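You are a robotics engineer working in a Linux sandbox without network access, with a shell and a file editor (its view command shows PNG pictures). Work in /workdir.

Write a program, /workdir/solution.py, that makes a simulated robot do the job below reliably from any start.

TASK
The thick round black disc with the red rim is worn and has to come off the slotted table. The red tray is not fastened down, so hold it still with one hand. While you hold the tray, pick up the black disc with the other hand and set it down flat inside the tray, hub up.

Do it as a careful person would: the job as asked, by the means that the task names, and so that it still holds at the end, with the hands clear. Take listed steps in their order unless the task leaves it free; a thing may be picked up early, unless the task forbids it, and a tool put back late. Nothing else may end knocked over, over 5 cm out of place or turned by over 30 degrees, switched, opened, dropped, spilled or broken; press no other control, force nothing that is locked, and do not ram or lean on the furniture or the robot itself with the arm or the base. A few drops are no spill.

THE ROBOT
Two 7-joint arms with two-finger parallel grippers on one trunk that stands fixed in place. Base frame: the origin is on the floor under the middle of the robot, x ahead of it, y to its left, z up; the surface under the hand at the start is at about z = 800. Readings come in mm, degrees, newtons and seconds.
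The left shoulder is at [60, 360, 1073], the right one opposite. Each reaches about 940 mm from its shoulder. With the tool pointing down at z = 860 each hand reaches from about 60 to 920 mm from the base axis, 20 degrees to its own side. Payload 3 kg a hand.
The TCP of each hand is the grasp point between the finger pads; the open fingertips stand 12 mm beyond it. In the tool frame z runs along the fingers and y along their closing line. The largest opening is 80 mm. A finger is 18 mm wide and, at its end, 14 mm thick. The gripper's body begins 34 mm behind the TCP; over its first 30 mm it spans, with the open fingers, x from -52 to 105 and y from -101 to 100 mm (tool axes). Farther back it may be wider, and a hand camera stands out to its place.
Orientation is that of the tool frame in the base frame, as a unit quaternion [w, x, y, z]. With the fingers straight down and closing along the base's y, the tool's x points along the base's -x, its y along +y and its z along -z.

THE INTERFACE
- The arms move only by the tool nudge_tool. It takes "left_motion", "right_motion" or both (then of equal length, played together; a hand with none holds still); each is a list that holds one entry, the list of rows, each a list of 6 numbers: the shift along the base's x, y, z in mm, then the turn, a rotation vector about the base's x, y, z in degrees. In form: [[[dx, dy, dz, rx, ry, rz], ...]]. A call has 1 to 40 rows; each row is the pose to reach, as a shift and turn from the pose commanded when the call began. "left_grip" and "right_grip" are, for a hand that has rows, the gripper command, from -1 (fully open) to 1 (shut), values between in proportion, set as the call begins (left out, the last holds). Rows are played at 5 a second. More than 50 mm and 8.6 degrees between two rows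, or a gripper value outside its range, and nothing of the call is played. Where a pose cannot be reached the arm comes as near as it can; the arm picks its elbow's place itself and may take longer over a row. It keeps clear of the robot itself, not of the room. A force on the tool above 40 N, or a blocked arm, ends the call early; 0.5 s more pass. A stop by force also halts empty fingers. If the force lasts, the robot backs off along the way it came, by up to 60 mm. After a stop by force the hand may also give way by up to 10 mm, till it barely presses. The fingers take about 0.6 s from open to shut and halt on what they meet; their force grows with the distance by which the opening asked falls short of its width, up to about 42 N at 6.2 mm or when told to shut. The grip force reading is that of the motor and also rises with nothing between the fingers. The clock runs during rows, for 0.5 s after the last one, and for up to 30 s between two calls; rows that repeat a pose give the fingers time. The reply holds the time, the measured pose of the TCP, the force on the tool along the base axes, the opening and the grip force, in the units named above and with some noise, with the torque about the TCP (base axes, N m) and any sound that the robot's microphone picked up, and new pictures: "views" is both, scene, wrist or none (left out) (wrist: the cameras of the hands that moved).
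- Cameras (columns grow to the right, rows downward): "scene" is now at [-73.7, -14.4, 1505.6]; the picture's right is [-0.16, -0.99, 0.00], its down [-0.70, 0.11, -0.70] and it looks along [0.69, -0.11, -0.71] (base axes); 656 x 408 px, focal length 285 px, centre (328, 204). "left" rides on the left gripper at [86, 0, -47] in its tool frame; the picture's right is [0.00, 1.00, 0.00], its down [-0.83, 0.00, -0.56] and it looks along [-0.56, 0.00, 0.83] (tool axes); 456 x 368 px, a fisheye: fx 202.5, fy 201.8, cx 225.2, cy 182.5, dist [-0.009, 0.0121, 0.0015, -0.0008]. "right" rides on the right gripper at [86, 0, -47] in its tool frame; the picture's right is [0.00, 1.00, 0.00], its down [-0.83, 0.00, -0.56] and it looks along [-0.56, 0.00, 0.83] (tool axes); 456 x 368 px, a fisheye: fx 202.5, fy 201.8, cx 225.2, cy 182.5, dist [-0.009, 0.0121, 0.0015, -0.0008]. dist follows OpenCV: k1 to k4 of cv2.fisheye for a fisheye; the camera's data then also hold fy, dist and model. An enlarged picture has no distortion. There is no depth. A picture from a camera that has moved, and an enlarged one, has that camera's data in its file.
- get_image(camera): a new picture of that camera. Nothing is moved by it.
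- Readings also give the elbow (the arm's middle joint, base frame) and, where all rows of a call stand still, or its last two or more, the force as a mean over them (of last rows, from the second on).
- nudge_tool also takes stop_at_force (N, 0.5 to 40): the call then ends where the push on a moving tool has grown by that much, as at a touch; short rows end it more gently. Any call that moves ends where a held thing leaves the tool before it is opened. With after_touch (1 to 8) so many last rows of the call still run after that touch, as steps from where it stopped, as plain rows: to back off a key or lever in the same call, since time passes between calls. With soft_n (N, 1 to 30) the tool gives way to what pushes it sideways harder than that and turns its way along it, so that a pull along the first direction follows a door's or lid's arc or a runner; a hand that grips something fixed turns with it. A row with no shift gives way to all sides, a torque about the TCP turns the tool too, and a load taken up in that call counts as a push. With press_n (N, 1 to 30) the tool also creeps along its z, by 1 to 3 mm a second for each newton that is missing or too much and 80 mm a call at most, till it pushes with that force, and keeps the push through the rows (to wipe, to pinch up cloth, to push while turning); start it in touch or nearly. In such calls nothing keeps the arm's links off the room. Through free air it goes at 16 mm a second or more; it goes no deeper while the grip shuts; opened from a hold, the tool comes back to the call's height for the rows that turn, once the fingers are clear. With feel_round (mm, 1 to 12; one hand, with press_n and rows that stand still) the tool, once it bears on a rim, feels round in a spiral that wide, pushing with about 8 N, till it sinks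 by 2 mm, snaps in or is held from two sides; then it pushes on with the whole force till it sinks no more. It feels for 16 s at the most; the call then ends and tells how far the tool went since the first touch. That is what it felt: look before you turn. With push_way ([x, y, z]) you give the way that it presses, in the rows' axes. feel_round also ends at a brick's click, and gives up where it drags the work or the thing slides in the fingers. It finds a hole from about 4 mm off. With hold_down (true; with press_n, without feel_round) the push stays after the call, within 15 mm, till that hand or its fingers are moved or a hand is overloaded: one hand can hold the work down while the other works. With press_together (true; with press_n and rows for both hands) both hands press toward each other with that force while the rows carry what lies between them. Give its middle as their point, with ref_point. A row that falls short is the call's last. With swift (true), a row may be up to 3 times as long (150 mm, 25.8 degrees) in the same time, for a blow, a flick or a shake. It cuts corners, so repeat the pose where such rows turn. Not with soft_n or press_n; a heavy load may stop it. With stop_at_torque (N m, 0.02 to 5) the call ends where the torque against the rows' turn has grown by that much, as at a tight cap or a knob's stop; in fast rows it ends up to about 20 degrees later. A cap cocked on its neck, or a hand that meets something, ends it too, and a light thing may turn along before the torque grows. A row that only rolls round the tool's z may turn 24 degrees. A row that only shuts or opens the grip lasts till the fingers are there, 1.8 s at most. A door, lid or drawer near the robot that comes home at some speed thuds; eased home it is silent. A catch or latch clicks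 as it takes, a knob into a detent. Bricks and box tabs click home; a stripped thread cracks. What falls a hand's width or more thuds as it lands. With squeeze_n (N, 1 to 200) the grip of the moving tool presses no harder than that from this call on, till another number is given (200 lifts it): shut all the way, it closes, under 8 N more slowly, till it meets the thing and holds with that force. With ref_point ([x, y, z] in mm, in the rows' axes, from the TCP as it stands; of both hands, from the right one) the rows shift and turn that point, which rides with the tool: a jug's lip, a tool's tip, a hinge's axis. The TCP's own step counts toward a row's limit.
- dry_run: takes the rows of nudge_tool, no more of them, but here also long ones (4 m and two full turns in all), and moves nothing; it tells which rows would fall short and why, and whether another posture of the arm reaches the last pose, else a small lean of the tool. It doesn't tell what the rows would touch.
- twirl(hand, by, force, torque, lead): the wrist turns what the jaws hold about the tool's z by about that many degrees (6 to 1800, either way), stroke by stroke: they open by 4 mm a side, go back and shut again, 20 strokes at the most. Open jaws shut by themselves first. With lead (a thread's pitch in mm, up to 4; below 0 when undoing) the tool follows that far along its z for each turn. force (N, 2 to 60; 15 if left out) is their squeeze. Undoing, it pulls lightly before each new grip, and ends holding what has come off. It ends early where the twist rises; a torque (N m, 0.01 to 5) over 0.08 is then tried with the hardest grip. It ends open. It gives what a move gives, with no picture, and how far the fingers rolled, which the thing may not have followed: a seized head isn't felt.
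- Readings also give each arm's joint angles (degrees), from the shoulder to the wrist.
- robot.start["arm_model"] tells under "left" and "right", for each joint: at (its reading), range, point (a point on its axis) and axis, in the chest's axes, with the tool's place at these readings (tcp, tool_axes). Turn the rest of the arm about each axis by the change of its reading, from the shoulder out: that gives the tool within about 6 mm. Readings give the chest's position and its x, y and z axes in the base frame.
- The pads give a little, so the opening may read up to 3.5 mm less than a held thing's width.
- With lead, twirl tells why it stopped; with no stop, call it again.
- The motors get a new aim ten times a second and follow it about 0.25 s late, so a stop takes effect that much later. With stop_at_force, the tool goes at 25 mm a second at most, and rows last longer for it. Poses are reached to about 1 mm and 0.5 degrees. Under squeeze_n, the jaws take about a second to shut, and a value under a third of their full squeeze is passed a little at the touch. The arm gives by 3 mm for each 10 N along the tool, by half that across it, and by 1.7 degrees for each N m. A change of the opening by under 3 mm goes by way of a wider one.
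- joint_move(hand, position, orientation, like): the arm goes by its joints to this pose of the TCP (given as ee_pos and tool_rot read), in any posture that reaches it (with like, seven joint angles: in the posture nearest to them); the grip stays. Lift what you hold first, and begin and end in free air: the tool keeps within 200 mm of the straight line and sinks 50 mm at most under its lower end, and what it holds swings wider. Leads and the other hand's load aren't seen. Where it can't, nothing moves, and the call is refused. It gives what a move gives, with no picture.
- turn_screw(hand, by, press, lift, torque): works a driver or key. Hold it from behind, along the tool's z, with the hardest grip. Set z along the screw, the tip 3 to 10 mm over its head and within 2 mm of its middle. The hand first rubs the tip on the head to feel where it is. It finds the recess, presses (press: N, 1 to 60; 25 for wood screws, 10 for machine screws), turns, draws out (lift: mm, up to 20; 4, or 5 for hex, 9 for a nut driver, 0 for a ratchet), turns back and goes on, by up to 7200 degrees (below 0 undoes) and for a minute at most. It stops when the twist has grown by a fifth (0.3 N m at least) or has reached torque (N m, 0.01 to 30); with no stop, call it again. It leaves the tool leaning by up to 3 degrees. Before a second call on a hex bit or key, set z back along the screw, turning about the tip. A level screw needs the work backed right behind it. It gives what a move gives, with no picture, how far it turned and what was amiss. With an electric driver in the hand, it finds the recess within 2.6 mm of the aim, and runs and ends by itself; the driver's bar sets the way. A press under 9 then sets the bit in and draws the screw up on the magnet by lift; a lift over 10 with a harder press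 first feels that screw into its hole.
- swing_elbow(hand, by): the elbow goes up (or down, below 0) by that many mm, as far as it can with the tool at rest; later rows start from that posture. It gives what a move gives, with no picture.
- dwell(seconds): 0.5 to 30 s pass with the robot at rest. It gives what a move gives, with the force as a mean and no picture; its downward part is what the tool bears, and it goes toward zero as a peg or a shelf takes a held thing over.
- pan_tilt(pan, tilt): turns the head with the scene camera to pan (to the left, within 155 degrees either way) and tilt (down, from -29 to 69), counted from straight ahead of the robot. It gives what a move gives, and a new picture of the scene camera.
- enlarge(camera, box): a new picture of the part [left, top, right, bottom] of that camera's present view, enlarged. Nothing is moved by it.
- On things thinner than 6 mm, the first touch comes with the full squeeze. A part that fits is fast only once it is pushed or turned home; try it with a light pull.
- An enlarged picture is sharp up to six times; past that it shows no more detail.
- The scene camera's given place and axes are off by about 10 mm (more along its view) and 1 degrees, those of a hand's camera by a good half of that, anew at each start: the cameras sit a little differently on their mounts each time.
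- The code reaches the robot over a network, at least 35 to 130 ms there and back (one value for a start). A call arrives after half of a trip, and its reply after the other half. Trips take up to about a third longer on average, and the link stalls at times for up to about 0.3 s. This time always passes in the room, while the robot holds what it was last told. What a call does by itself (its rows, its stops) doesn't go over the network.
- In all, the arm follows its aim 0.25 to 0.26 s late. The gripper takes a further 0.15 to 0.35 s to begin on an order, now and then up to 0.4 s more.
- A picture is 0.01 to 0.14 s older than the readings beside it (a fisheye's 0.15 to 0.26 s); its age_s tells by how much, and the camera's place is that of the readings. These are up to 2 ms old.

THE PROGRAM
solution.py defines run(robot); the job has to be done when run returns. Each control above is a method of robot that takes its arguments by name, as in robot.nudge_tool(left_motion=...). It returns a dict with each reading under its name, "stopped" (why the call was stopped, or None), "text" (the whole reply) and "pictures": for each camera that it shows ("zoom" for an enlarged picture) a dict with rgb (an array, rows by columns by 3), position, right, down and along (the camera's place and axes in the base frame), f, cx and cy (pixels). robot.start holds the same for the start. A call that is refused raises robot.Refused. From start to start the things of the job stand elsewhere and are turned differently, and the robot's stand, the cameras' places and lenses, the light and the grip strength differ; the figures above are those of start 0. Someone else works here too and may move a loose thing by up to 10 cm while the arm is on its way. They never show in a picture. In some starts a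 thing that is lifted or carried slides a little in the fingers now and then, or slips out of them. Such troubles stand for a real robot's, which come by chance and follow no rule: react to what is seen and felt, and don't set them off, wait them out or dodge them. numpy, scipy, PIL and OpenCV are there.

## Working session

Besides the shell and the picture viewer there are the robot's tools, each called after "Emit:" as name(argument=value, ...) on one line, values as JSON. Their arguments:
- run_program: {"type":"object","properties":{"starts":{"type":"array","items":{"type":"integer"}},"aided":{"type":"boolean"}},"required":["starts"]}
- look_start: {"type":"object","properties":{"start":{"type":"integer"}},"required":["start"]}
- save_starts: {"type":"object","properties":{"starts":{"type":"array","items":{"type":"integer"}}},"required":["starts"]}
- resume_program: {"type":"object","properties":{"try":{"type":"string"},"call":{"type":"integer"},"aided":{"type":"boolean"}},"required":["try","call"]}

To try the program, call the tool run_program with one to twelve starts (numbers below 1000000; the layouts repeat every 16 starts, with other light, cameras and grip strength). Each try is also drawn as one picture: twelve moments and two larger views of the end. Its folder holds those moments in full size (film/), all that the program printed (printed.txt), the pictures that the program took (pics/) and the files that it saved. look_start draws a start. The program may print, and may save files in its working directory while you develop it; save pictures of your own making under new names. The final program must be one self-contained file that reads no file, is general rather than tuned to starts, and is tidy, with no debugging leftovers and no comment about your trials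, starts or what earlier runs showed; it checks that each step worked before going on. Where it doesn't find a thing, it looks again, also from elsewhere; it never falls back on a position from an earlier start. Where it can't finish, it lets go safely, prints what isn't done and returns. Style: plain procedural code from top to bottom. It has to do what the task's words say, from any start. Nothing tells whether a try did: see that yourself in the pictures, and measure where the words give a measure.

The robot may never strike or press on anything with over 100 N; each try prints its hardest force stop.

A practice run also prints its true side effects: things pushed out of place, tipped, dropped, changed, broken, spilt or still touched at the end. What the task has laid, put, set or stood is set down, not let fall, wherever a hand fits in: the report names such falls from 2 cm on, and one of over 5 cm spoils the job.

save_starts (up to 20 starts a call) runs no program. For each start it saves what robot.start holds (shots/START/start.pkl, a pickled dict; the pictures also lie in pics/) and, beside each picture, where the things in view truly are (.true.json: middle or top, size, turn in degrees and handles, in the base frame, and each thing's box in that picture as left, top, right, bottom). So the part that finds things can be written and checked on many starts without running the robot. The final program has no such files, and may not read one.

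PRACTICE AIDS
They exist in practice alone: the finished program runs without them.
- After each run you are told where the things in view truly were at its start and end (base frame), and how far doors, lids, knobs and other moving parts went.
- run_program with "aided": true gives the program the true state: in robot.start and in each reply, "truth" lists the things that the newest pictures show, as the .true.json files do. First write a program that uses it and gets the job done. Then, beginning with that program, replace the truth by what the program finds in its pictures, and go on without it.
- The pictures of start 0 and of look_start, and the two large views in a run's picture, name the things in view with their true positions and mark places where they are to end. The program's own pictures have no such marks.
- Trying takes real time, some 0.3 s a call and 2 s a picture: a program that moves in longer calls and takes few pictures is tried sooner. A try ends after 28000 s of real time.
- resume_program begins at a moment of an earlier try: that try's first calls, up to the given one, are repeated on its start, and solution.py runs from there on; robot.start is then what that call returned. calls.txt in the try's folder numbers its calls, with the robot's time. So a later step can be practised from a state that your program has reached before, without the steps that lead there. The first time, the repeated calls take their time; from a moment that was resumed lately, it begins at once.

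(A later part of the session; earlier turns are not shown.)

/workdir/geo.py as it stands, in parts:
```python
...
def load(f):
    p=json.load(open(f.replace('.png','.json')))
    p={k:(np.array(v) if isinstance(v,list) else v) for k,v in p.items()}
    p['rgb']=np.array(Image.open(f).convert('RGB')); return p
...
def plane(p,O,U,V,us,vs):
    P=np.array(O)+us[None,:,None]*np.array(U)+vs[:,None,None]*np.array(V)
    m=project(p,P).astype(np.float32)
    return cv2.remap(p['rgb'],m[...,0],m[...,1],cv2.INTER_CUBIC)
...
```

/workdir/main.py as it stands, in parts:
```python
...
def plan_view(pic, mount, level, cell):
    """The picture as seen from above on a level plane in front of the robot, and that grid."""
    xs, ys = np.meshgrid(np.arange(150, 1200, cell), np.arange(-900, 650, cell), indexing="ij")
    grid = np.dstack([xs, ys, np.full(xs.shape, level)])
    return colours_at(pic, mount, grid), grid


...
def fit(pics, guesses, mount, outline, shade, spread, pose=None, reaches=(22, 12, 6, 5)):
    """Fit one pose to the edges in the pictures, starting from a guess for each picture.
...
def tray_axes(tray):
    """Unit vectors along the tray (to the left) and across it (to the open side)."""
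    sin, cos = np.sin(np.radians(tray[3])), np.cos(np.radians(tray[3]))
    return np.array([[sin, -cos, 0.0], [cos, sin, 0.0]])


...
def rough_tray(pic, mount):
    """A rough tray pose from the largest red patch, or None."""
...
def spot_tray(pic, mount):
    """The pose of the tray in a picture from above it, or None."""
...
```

View /workdir/runs/009_start3/film.png

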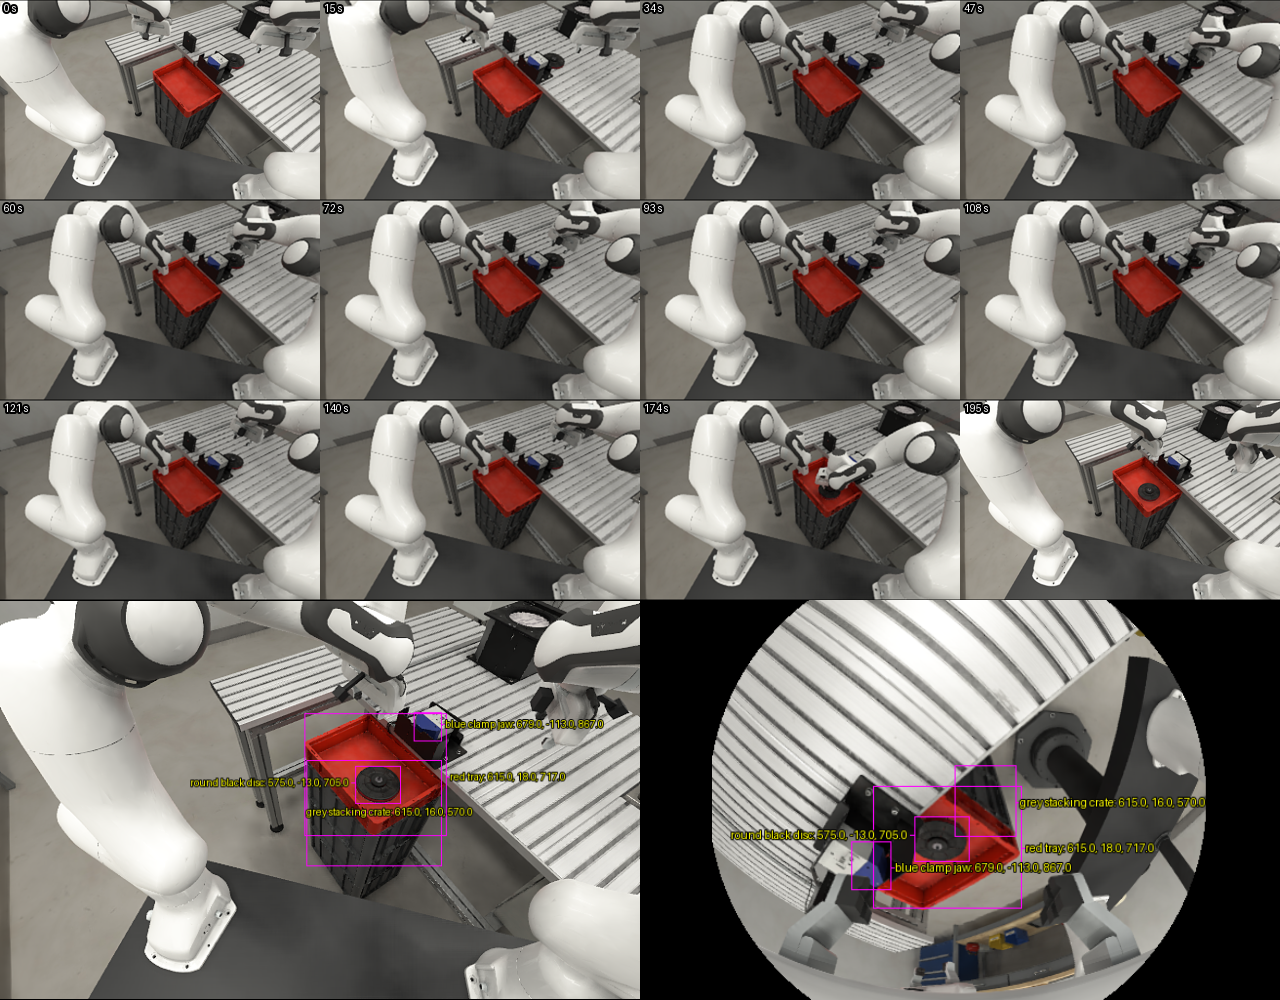

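```bash
cd /workdir && cat geo.py && cat t_coarse.py && ls shots shots/0 shots/0/pics && cat shots/0/pics/*scene*.true.json | head -80
```

```text
import json, numpy as np, cv2
from PIL import Image
def load(f):
    p=json.load(open(f.replace('.png','.json')))
    p={k:(np.array(v) if isinstance(v,list) else v) for k,v in p.items()}
    p['rgb']=np.array(Image.open(f).convert('RGB')); return p
def project(p,P):
    R=np.array([p['right'],p['down'],p['along']])
    q=(np.asarray(P,float)-p['position'])@R.T
    if p.get('model')=='fisheye':
        r=np.hypot(q[...,0],q[...,1])+1e-9; th=np.arctan2(r,q[...,2]); k=p['dist']
        d=th*(1+k[0]*th**2+k[1]*th**4+k[2]*th**6+k[3]*th**8)/r
    else: d=1/q[...,2]
    return np.stack([p['cx']+p['f']*q[...,0]*d,p['cy']+p.get('fy',p['f'])*q[...,1]*d],-1)
def ray(p,uv):
    uv=np.asarray(uv,float)
    x=(uv[...,0]-p['cx'])/p['f'];y=(uv[...,1]-p['cy'])/p.get('fy',p['f'])
    if p.get('model')=='fisheye':
        r=np.hypot(x,y)+1e-9; th=r.copy(); k=p['dist']
        for _ in range(8): th=r/(1+k[0]*th**2+k[1]*th**4+k[2]*th**6+k[3]*th**8)
        q=np.stack([x/r*np.sin(th),y/r*np.sin(th),np.cos(th)],-1)
    else: q=np.stack([x,y,np.ones_like(x)],-1)
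    return q@np.array([p['right'],p['down'],p['along']])
def plane(p,O,U,V,us,vs):
    P=np.array(O)+us[None,:,None]*np.array(U)+vs[:,None,None]*np.array(V)
    m=project(p,P).astype(np.float32)
    return cv2.remap(p['rgb'],m[...,0],m[...,1],cv2.INTER_CUBIC)
def grid(im,us,vs,step):
    im=im.copy()
    for i,u in enumerate(us):
        if abs(u/step-round(u/step))<1e-6:
            im[:,i]=im[:,i]*0.6+np.array([0,100,0]); cv2.putText(im,str(int(round(u))),(i,10),0,0.33,(255,255,0))
    for i,u in enumerate(vs):
        if abs(u/step-round(u/step))<1e-6:
            im[i]=im[i]*0.6+np.array([0,100,0]); cv2.putText(im,str(int(round(u))),(0,i),0,0.33,(255,255,0))
    return im
import pickle, json, time, sys, numpy as np
from main import *
Z=np.zeros(6)
for i in map(int,sys.argv[1:]):
    s=pickle.load(open(f'shots/{i}/start.pkl','rb'))
    T={}
    for c in ['scene','left','right']:
        for o in json.load(open(f'shots/{i}/pics/000_{c}.true.json'))['things']:
            if 'centre' in o: T[o['name']]=np.array(o['centre'])
    out=[]
    t0=time.time()
    for c in ['left','scene']:
        t=rough_tray(s['pictures'][c],Z)
        out.append(None if t is None else (np.round(t[:2]-T['red tray'][:2]),round(t[3])))
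    for c in ['right','scene','left']:
        d=spot_disc(s['pictures'][c],Z,800.)
        out.append(None if d is None else np.round(d-np.r_[T['round black disc'][:2],800]))
    print(i,*out,round(time.time()-t0,2))
shots:
0
1
10
11
12
13
14
15
2
3
4
5
6
7
8
9

shots/0:
pics
start.pkl

shots/0/pics:
000_left.json
000_left.png
000_left.true.json
000_right.json
000_right.png
000_right.true.json
000_scene.json
000_scene.png
000_scene.true.json
{"time_s": 0.0, "things": [{"name": "red tray", "centre": [649.0, -19.0, 717.0], "size": [298.0, 398.0, 75.0], "yaw": 137.0, "tilt": 0, "foot_top_z": [679.0, 754.0], "box": [233, 168, 364, 267]}, {"name": "round black disc", "centre": [640.0, -503.0, 821.0], "size": [149.0, 149.0, 39.0], "yaw": -140.0, "tilt": 0, "foot_top_z": [801.0, 840.0], "box": [409, 166, 451, 196]}, {"name": "red tray", "top": [649.0, -19.0, 684.0], "size": [250.0, 356.0], "yaw": 137.0}, {"name": "worn sanding disc", "centre": [640.0, -503.0, 800.0], "size": [150.0, 150.0, 1.0], "yaw": -95.0, "tilt": 180, "foot_top_z": [800.0, 801.0]}, {"name": "blue clamp jaw", "centre": [715.0, -149.0, 867.0], "moves": "slides", "axis": [-0.71, 0.71, 0.0], "now": 0.0, "shut_open": [0.0, 5.0], "box": [322, 152, 345, 172]}]}
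```

```bash
cd /workdir && cat > t_lay.py <<'E'
import json, numpy as np
for i in range(16):
    T={}
    for c in ['scene','left','right']:
        for o in json.load(open(f'shots/{i}/pics/000_{c}.true.json'))['things']:
            if 'centre' in o: T[o['name']]=o
    t=T['red tray']; h=t['yaw']%180; a=np.radians(h)
    A=np.array([[np.sin(a),-np.cos(a)],[np.cos(a),np.sin(a)]])
    f=lambda n: np.round(A@(np.array(T[n]['centre'][:2])-t['centre'][:2])) if n in T else None
    print(i,t['centre'],h,'disc',T['round black disc']['centre'],f('round black disc'),'jaw',f('blue clamp jaw'),[k for k in T if k not in('red tray','round black disc','blue clamp jaw','worn sanding disc')])
E
python3 t_lay.py; ls runs/009_start3/pics | head -50
```

```text
0 [649.0, -19.0, 717.0] 137.0 disc [640.0, -503.0, 821.0] [-360. -324.] jaw [ -50. -137.] []
1 [578.0, 52.0, 717.0] 137.0 disc [698.0, -278.0, 821.0] [-160. -313.] jaw [ -50. -137.] []
2 [649.0, 52.0, 717.0] 137.0 disc [751.0, -409.0, 821.0] [-268. -389.] jaw [ -50. -137.] []
3 [614.0, 16.0, 717.0] 137.0 disc [820.0, -262.0, 821.0] [ -63. -340.] jaw [ -50. -136.] []
4 [614.0, 87.0, 717.0] 137.0 disc [723.0, -257.0, 821.0] [-177. -314.] jaw [ -51. -136.] []
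5 [578.0, 52.0, 717.0] 137.0 disc [821.0, -545.0, 821.0] [-271. -585.] jaw [ -50. -137.] []
6 [578.0, 52.0, 717.0] 137.0 disc [805.0, -324.0, 821.0] [-120. -422.] jaw [ -50. -137.] []
7 [614.0, 16.0, 717.0] 137.0 disc [806.0, -447.0, 821.0] [-208. -456.] jaw [ -50. -136.] []
8 [578.0, 52.0, 717.0] 137.0 disc [728.0, -257.0, 821.0] [-124. -320.] jaw [ -50. -137.] []
9 [614.0, 87.0, 717.0] 137.0 disc [802.0, -290.0, 821.0] [-148. -395.] jaw [ -51. -136.] []
10 [614.0, 16.0, 717.0] 137.0 disc [701.0, -492.0, 821.0] [-312. -410.] jaw [ -50. -136.] []
11 [614.0, 16.0, 717.0] 137.0 disc [543.0, -407.0, 821.0] [-358. -237.] jaw [ -50. -136.] []
12 [614.0, 16.0, 717.0] 137.0 disc [781.0, -339.0, 821.0] [-146. -364.] jaw [ -50. -136.] []
13 [684.0, 16.0, 717.0] 137.0 disc [691.0, -408.0, 821.0] [-305. -294.] jaw [ -49. -136.] []
14 [614.0, 16.0, 717.0] 137.0 disc [770.0, -525.0, 821.0] [-289. -483.] jaw [ -50. -136.] []
15 [614.0, 16.0, 717.0] 137.0 disc [936.0, -361.0, 821.0] [ -56. -493.] jaw [ -50. -136.] []
000_left.json
000_left.png
000_right.json
000_right.png
000_scene.json
000_scene.png
001_left.json
001_left.png
002_left.json
002_left.png
004_left.json
004_left.png
007_left.json
007_left.png
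010_left.json
010_left.png
011_right.json
011_right.png
012_right.json
012_right.png
014_right.json
014_right.png
017_right.json
017_right.png
020_right.json
020_right.png
028_right.json
028_right.png
030_right.json
030_right.png
033_right.json
033_right.png
041_right.json
041_right.png
043_right.json
043_right.png
046_right.json
046_right.png
054_right.json
054_right.png
056_right.json
056_right.png
059_right.json
059_right.png
068_right.json
068_right.png
071_right.json
071_right.png
073_right.json
073_right.png
```

```bash
cd /workdir && cat > t_plan.py <<'E'
import sys, numpy as np, cv2
from geo import *
from PIL import Image
# plan views in the tray frame
def view(f,T,z):
    p=load(f); a=np.radians(137); U=np.array([np.sin(a),-np.cos(a),0]);V=np.array([np.cos(a),np.sin(a),0])
    us=np.arange(400,-450,-1.5)-0.0; vs=np.arange(-500,250,1.5)
    us=np.arange(399,-450,-1.5); vs=np.arange(-501,250,1.5)
    im=plane(p,[T[0],T[1],z],U,V,us,vs)
    for u in range(-400,400,100):
        i=int((399-u)/1.5); im[:,i]=im[:,i]*0.5+np.array([0,120,0]); cv2.putText(im,str(u),(i,10),0,0.4,(255,255,0))
    for v in range(-500,250,100):
        i=int((v+501)/1.5); im[i]=im[i]*0.5+np.array([0,120,0]); cv2.putText(im,str(v),(0,i+10),0,0.4,(255,255,0))
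    return im
T=(614,16)
d='runs/009_start3/pics/'
ims=[view(d+'002_left.png',T,800),view(d+'004_left.png',T,800),view(d+'071_right.png',T,800),view(d+'011_right.png',T,800)]
Image.fromarray(np.vstack([np.hstack(ims[:2]),np.hstack(ims[2:])])).save('v_plan.png')
E
python3 t_plan.py; ls runs/009_start3/pics | tail -32 | grep png
```

```text
030_right.png
033_right.png
041_right.png
043_right.png
046_right.png
054_right.png
056_right.png
059_right.png
068_right.png
071_right.png
073_right.png
082_right.png
084_right.png
087_right.png
099_right.png
104_left.png
```

View /workdir/v_plan.png

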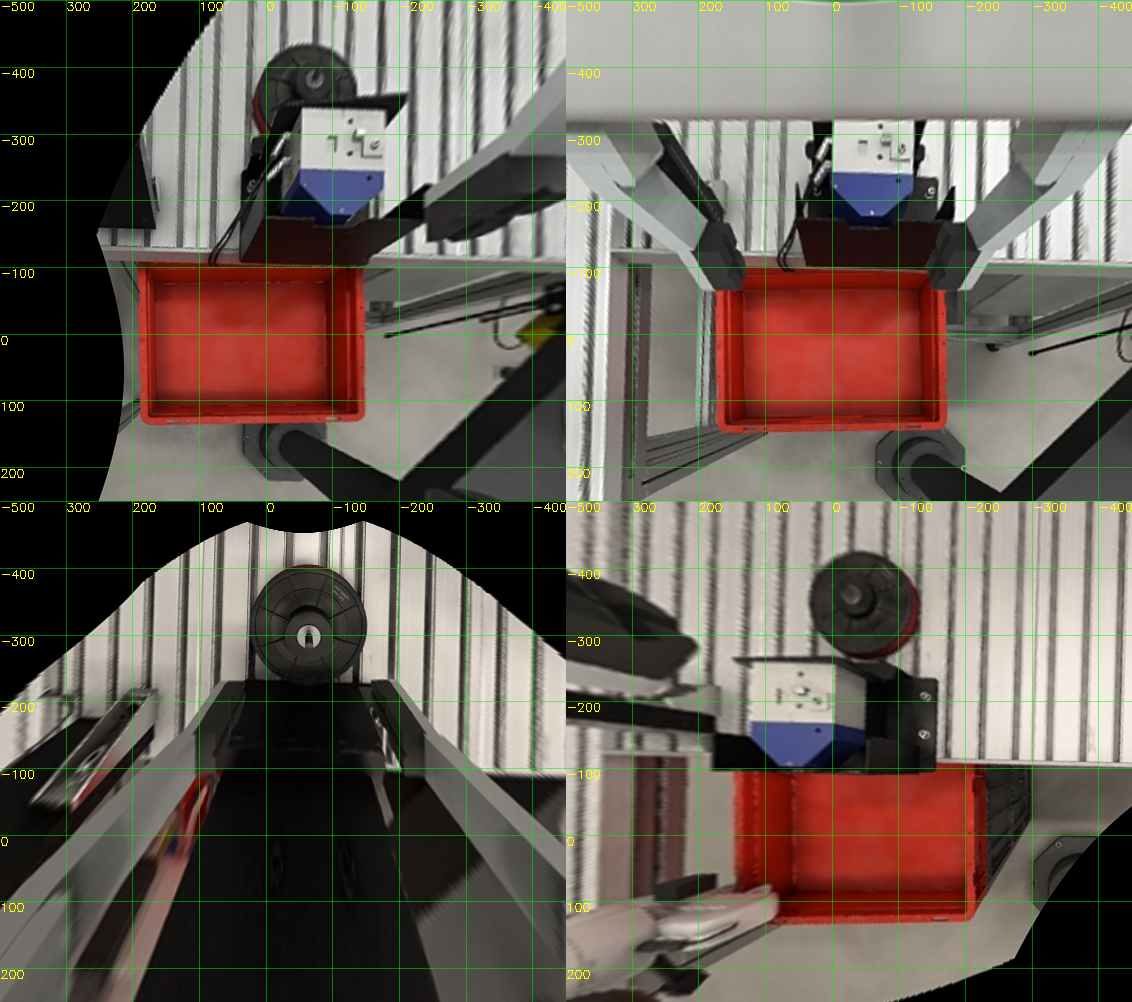

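```bash
cd /workdir && for d in runs/003_start0 runs/004_start0 runs/005_start0 runs/007_start0; do echo "## $d"; grep -n -B2 -A1 "left the tool" $d/printed.txt | cut -c1-260; tail -3 $d/printed.txt | cut -c1-200; done; grep -B3 -A1 "left the tool" runs/008_start1/printed.txt | cut -c1-220
```

```text
## runs/003_start0
left [740.6 152.6 850. ] -> [742.2, 152.8, 848.7] None [-0.3, -0.6, -0.2] 79.8 [23.2, 44.4, -7.8, 86.4, 7.3, 49.6, 59.8]
left [740.6 152.6 850. ] -> [741.1, 152.9, 852.1] None [0.2, 0.0, 0.3] 79.8 [10.1, 44.0, 8.5, 86.8, -8.1, 49.7, -21.5]
left [740.6 152.6 800. ] -> [740.1, 151.5, 799.4] None [0.0, 0.7, 0.2] 79.8 [10.3, 49.3, 8.2, 85.7, -8.4, 45.5, -21.3]
## runs/004_start0
90-chest axes: [[1.0, 0.0, 0.0], [0.0, 1.0, 0.0], [0.0, 0.0, 1.0]]
91-head pan, tilt: [-9.0, 45.5] [{'name': 'red tray', 'centre': [649.0, -18.0, 717.0], 'size': [298.0, 398.0, 75.0], 'yaw': 137.0, 'tilt': 0, 'foot_top_z': [679.0, 754.0]}, {'name': 'round black disc', 'centre': [640.0, -504.0, 821.0], 'size': [149.0, 149.0, 3
92:right [ 640. -503.  970.] -> [641.6, -500.9, 969.3] stopped in row 5 (right hand): the held thing left the tool; the commanded pose is now the measured one [0.1, 0.4, -0.3] 0.0 [-25.1, 15.4, 12.0, 114.3, -4.0, 50.9, -147.8]
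93-t: 54.1
Refused: the rows must be a list of 1 to 40 entries
## runs/005_start0
5-["right joints allow a turn about the tool's z of: [300.0, -90.0]"] [([639.0, -504.0, 847.0], -141.0, 1)] 41.6
6-[-0.17, 0.12, -1.44] [-0.03, 0.0, 0.03]
7:right [ 639.4 -503.4  870. ] -> [639.3, -503.8, 870.1] stopped in row 3 (right hand): the held thing left the tool; the commanded pose is now the measured one [-0.1, -0.2, -0.6] 0.0 [-24.2, 24.8, 10.3, 117.2, -6.6, 38.6, -146.6]
8:["right joints allow a turn about the tool's z of: [300.0, -90.0]", 'stopped in row 3 (right hand): the held thing left the tool; the commanded pose is now the measured one'] [([640.0, -504.0, 821.0], -143.0, 0)] 32.2
9-[-0.11, -0.12, -0.07] [-0.02, -0.04, -0.03]
-90 -43 ['every row is in reach']
right [600.  -34.9 750. ] -> [599.7, -35.0, 936.5] None [-0.4, 0.9, 0.5] 0.0 [6.8, 25.0, 26.4, 108.0, -14.1, 50.2, -96.8]
['right hand out of reach, approached as far as the arm can: row 3 (row 3: the arm would meet the other arm; short by 10.0 mm and 0.0 degrees)', "right joints allow a turn about the tool's z of: [120.
## runs/007_start0
60 172.6 left [520.5, 100.2, 1100.4] F [-0.65, -0.04, -0.1] op 80.1 0.0 [([653.0, -12.0, 717.0], 0)] 
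== hold_tray None
Not done: the tray could not be found and held; the disc was left alone.
15 44.0 right [697.8, -278.0, 828.5] F [-0.02, 0.21, 0.2] op 80.0 0.0 [([699.0, -279.0, 821.0], 0)] 
16 46.3 right [697.8, -277.1, 828.6] F [-0.02, -0.13, 0.32] op 53.4 35.0 [([699.0, -278.0, 821.0], 0)] 
== grip_disc held
17 48.7 right [698.2, -278.1, 909.1] F [0.31, -0.19, 0.67] op 0.1 27.1 [([699.0, -278.0, 821.0], 0)] ['stopped in row 8 (right hand): the held thing left the tool; the commanded pose is now the measured one']
18 51.1 right [698.2, -278.1, 909.1] F [0.0, 0.16, -0.16] op 79.6 0.1 [([699.0, -278.0, 821.0], 0)] 
```

```bash
cd /workdir && cat > t_blue.py <<'E'
import glob, json, numpy as np, cv2
from geo import load
from main import *
TR={0:(649,-19),1:(578,52),2:(649,52),3:(614,16),4:(614,87),5:(578,52),6:(578,52),7:(614,16)}
for d in sorted(glob.glob('runs/00[89]_start*')):
    k=int(d.split('start')[1]); tray=np.array([*TR[k],754,137.])
    fs=[f for f in sorted(glob.glob(d+'/pics/*_left.png')) if not f.endswith('000_left.png')][:3]
    out=[]
    for f in fs:
        p=load(f)
        col,grid=plan_view(p,np.zeros(6),890.,4.)
        blue=(col[...,2]>1.4*col[...,0]+10)&(np.linalg.norm((grid-tray[:3])[...,:2],axis=2)<300)
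        c=np.median(grid[blue],axis=0)
        out.append((int(blue.sum()),np.round(tray_axes(tray)@(c-tray[:3])).tolist(),np.round(np.median(col[blue],axis=0)).tolist()))
    print(k,out)
E
python3 t_blue.py
```

```text
0 [(243, [-55.0, -124.0], [66.0, 76.0, 141.0]), (262, [-27.0, -131.0], [81.0, 90.0, 146.0]), (229, [-38.0, -125.0], [68.0, 78.0, 137.0])]
1 [(261, [-61.0, -128.0], [50.0, 60.0, 114.0]), (274, [-26.0, -128.0], [74.0, 82.0, 132.0]), (243, [-41.0, -126.0], [55.0, 64.0, 116.0])]
2 [(254, [-68.0, -130.0], [65.0, 78.0, 157.0]), (274, [-26.0, -119.0], [87.0, 96.0, 159.0]), (262, [-66.0, -129.0], [59.0, 70.0, 141.0])]
3 [(236, [-58.0, -120.0], [52.0, 62.0, 117.0]), (256, [-30.0, -126.0], [77.0, 85.0, 136.0]), (173, [-41.0, -109.0], [67.0, 77.0, 135.0])]
4 [(228, [-54.0, -116.0], [57.0, 65.0, 119.0]), (254, [-35.0, -120.0], [84.0, 90.0, 144.0]), (182, [-44.0, -112.0], [57.0, 64.0, 116.0])]
5 [(259, [-67.0, -128.0], [34.0, 42.0, 87.0]), (279, [-30.0, -132.0], [55.0, 62.0, 107.0]), (254, [-61.0, -128.0], [38.0, 46.0, 93.0])]
6 [(275, [-56.0, -140.0], [38.0, 45.0, 92.0]), (290, [-36.0, -132.0], [55.0, 60.0, 105.0]), (23, [-46.0, -109.0], [7.0, 8.0, 25.0])]
7 [(244, [-58.0, -120.0], [59.0, 74.0, 145.0]), (251, [-30.0, -121.0], [94.0, 109.0, 175.0]), (253, [-55.0, -123.0], [59.0, 73.0, 142.0])]
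```

```bash
cd /workdir && cp main.py main_v1.py && cat > t_blue.py <<'E'
import glob, json, numpy as np, cv2
from geo import load
from main_v1 import *
TR={0:(649,-19),1:(578,52),2:(649,52),3:(614,16),4:(614,87),5:(578,52),6:(578,52),7:(614,16)}
for d in sorted(glob.glob('runs/00[89]_start*')):
    k=int(d.split('start')[1]); tray=np.array([*TR[k],754,137.])
    fs=[f for f in sorted(glob.glob(d+'/pics/*_left.png')) if not f.endswith('000_left.png')][:3]
    pics=[load(f) for f in fs]
    g=[spot_tray(p,np.zeros(6)) for p in pics]
    t,mount,_=fit(pics,g,np.zeros(6),tray_outline,paleness,[30,30,30,5])
    for lev in (870.,878.):
      out=[]
      for p in pics:
        col,grid=plan_view(p,mount,lev,4.)
        blue=(col[...,2]>1.4*col[...,0]+10)&(np.linalg.norm((grid-tray[:3])[...,:2],axis=2)<350)
        c=np.median(grid[blue],axis=0)
        out.append((int(blue.sum()),np.round(tray_axes(tray)@(c-tray[:3])).tolist()))
      print(k,lev,out)
E
python3 t_blue.py; cat runs/009_start3/calls.txt | sed -n 1,3p | cut -c1-200
```

```text
0 870.0 [(308, [-47.0, -144.0]), (319, [-47.0, -144.0]), (269, [-42.0, -144.0])]
0 878.0 [(279, [-47.0, -138.0]), (291, [-42.0, -139.0]), (250, [-40.0, -137.0])]
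1 870.0 [(308, [-53.0, -142.0]), (330, [-50.0, -145.0]), (270, [-45.0, -146.0])]
1 878.0 [(281, [-53.0, -137.0]), (317, [-45.0, -140.0]), (261, [-42.0, -137.0])]
1 2.4 s nudge_tool
2 8.3 s nudge_tool
3 11.9 s nudge_toolTraceback (most recent call last):
  File "/workdir/t_blue.py", line 10, in <module>
    t,mount,_=fit(pics,g,np.zeros(6),tray_outline,paleness,[30,30,30,5])
              ~~~^^^^^^^^^^^^^^^^^^^^^^^^^^^^^^^^^^^^^^^^^^^^^^^^^^^^^^^
  File "/workdir/main_v1.py", line 136, in fit
    traces = [trace(pic, mount, *outline(guess, eye(pic, mount)[0]), shade, reach)
                                 ~~~~~~~^^^^^^^^^^^^^^^^^^^^^^^^^^^
  File "/workdir/main_v1.py", line 173, in tray_outline
    points = tray[:3] + flat @ tray_axes(tray)
             ~~~~^^^^
TypeError: 'NoneType' object is not subscriptable
```

```bash
cd /workdir && head -24 runs/009_start2/printed.txt | cut -c1-200; ls runs/009_start2/pics | grep left.png; for k in 4 5 6 7; do grep -c "tray_outline" runs/009_start$k/printed.txt; done
```

```text
1 2.4 left [590.6, 53.8, 1040.2] F [0.1, -0.2, 0.18] op 80.1 0.1 [([649.0, 52.0, 717.0], 0)] 
     fit tray_outline [642.7  38.8 750.  136.8]  [[(30, 27), (30, 30), (30, 25)]]
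2 8.3 left [637.3, 103.4, 1039.0] F [-0.13, 0.01, -0.07] op 80.1 0.1 [([649.0, 52.0, 717.0], 0)] 
     fit tray_outline [669.2  72.6 769.4 137.1]  [[(2, 0), (30, 29), (30, 30)]]
3 14.3 left [608.4, 73.1, 1040.5] F [-0.05, 0.34, 0.19] op 80.1 0.0 [([649.0, 52.0, 717.0], 0)] 
     fit tray_outline [636.5  25.5 766.4 136.6]  [[(30, 28), (30, 29), (0, 0)]]
4 20.2 left [656.0, 121.9, 1040.3] F [-0.12, -0.18, -0.36] op 80.1 0.1 [([649.0, 52.0, 717.0], 0)] 
     fit tray_outline [652.7  63.9 749.7 137.1]  [[(30, 25), (30, 30), (30, 28)]]
5 23.9 left [638.2, 76.6, 1040.0] F [-0.2, -0.2, 0.18] op 80.1 0.1 [([649.0, 52.0, 717.0], 0)] 
     fit tray_outline [635.8  55.3 756.2 136.9]  [[(30, 25), (30, 30), (30, 28)]]
     fit tray_outline [648.2  50.8 754.7 137.1] [5.9 5.  3.1 1.  0.1 0.3] [[(30, 26), (30, 30), (1, 0)], [(30, 26), (30, 29), (30, 27)], [(30, 25), (30, 30), (30, 29)]]
6 26.7 left [706.0, 257.5, 953.5] F [0.5, 0.08, -0.72] op 80.1 0.1 [([649.0, 52.0, 717.0], 0)] 
7 28.7 left [703.8, 258.5, 811.1] F [0.25, -0.1, -0.19] op 80.1 0.2 [([649.0, 52.0, 717.0], 0)] 
     fit tray_outline [648.9  53.  754.7 137.2]  [[(30, 28), (20, 20), (0, 0)]]
8 32.3 left [705.1, 260.1, 744.8] F [-0.04, 0.34, -0.37] op 80.1 0.0 [([649.0, 52.0, 717.0], 0)] 
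9 35.0 left [705.0, 260.0, 745.0] F [-0.14, -0.24, 0.27] op 17.8 30.6 [([650.0, 52.0, 717.0], 0)] 
     fit tray_outline [648.7  53.5 754.7 137.2]  [[(8, 8), (12, 12), (0, 0)]]
== hold_tray (array([648.9,  53. , 754.7, 137.2]), array([5.9, 5. , 3.1, 1. , 0.1, 0.3]))
10 36.2 right [608.3, -314.6, 1071.6] F [-0.06, 0.05, 0.07] op 80.2 0.0 [([751.0, -409.0, 821.0], 0)] 
     fit disc_outline [ 749.2 -406.8  798.4]  [(72, 61, 24, 21)]
== find_disc [ 749.2 -406.8  798.4]
11 38.5 right [749.8, -406.3, 965.1] F [0.74, 0.05, -0.04] op 80.2 0.0 [([751.0, -409.0, 821.0], 0)] 
     fit disc_outline [ 747.5 -404.2  802. ]  [(72, 60, 24, 24)]
12 43.4 right [746.6, -404.9, 964.9] F [-0.16, -0.1, -0.08] op 80.2 0.1 [([751.0, -409.0, 821.0], 0)] 
000_left.png
001_left.png
002_left.png
004_left.png
006_left.png
008_left.png
011_left.png
014_left.png
044_left.png
6
8
6
8
```

```bash
cd /workdir && cat > t_rt.py <<'E'
import numpy as np, cv2
from geo import load
from PIL import Image
from main_v1 import *
ims=[]
for n in ('001','002','004','006'):
    p=load(f'runs/009_start2/pics/{n}_left.png')
    col,grid=plan_view(p,np.zeros(6),750.,2.)
    print(n,rough_tray(p,np.zeros(6)))
    im=np.nan_to_num(col,nan=30).astype(np.uint8)[75:425,300:650][::-1,::-1]
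    ims.append(np.vstack([cv2.resize(p['rgb'],(350,282)),im]))
Image.fromarray(np.hstack(ims)).save('v_rt.png')
E
python3 t_rt.py
```

```text
001 [658.67211914  22.47631836 750.         136.63657379]
002 [653.85693359  62.72294617 750.         136.73570633]
004 [643.20629883  37.71565247 750.         136.27302551]
006 [652.16015625  61.89604187 750.         137.54480362]
```

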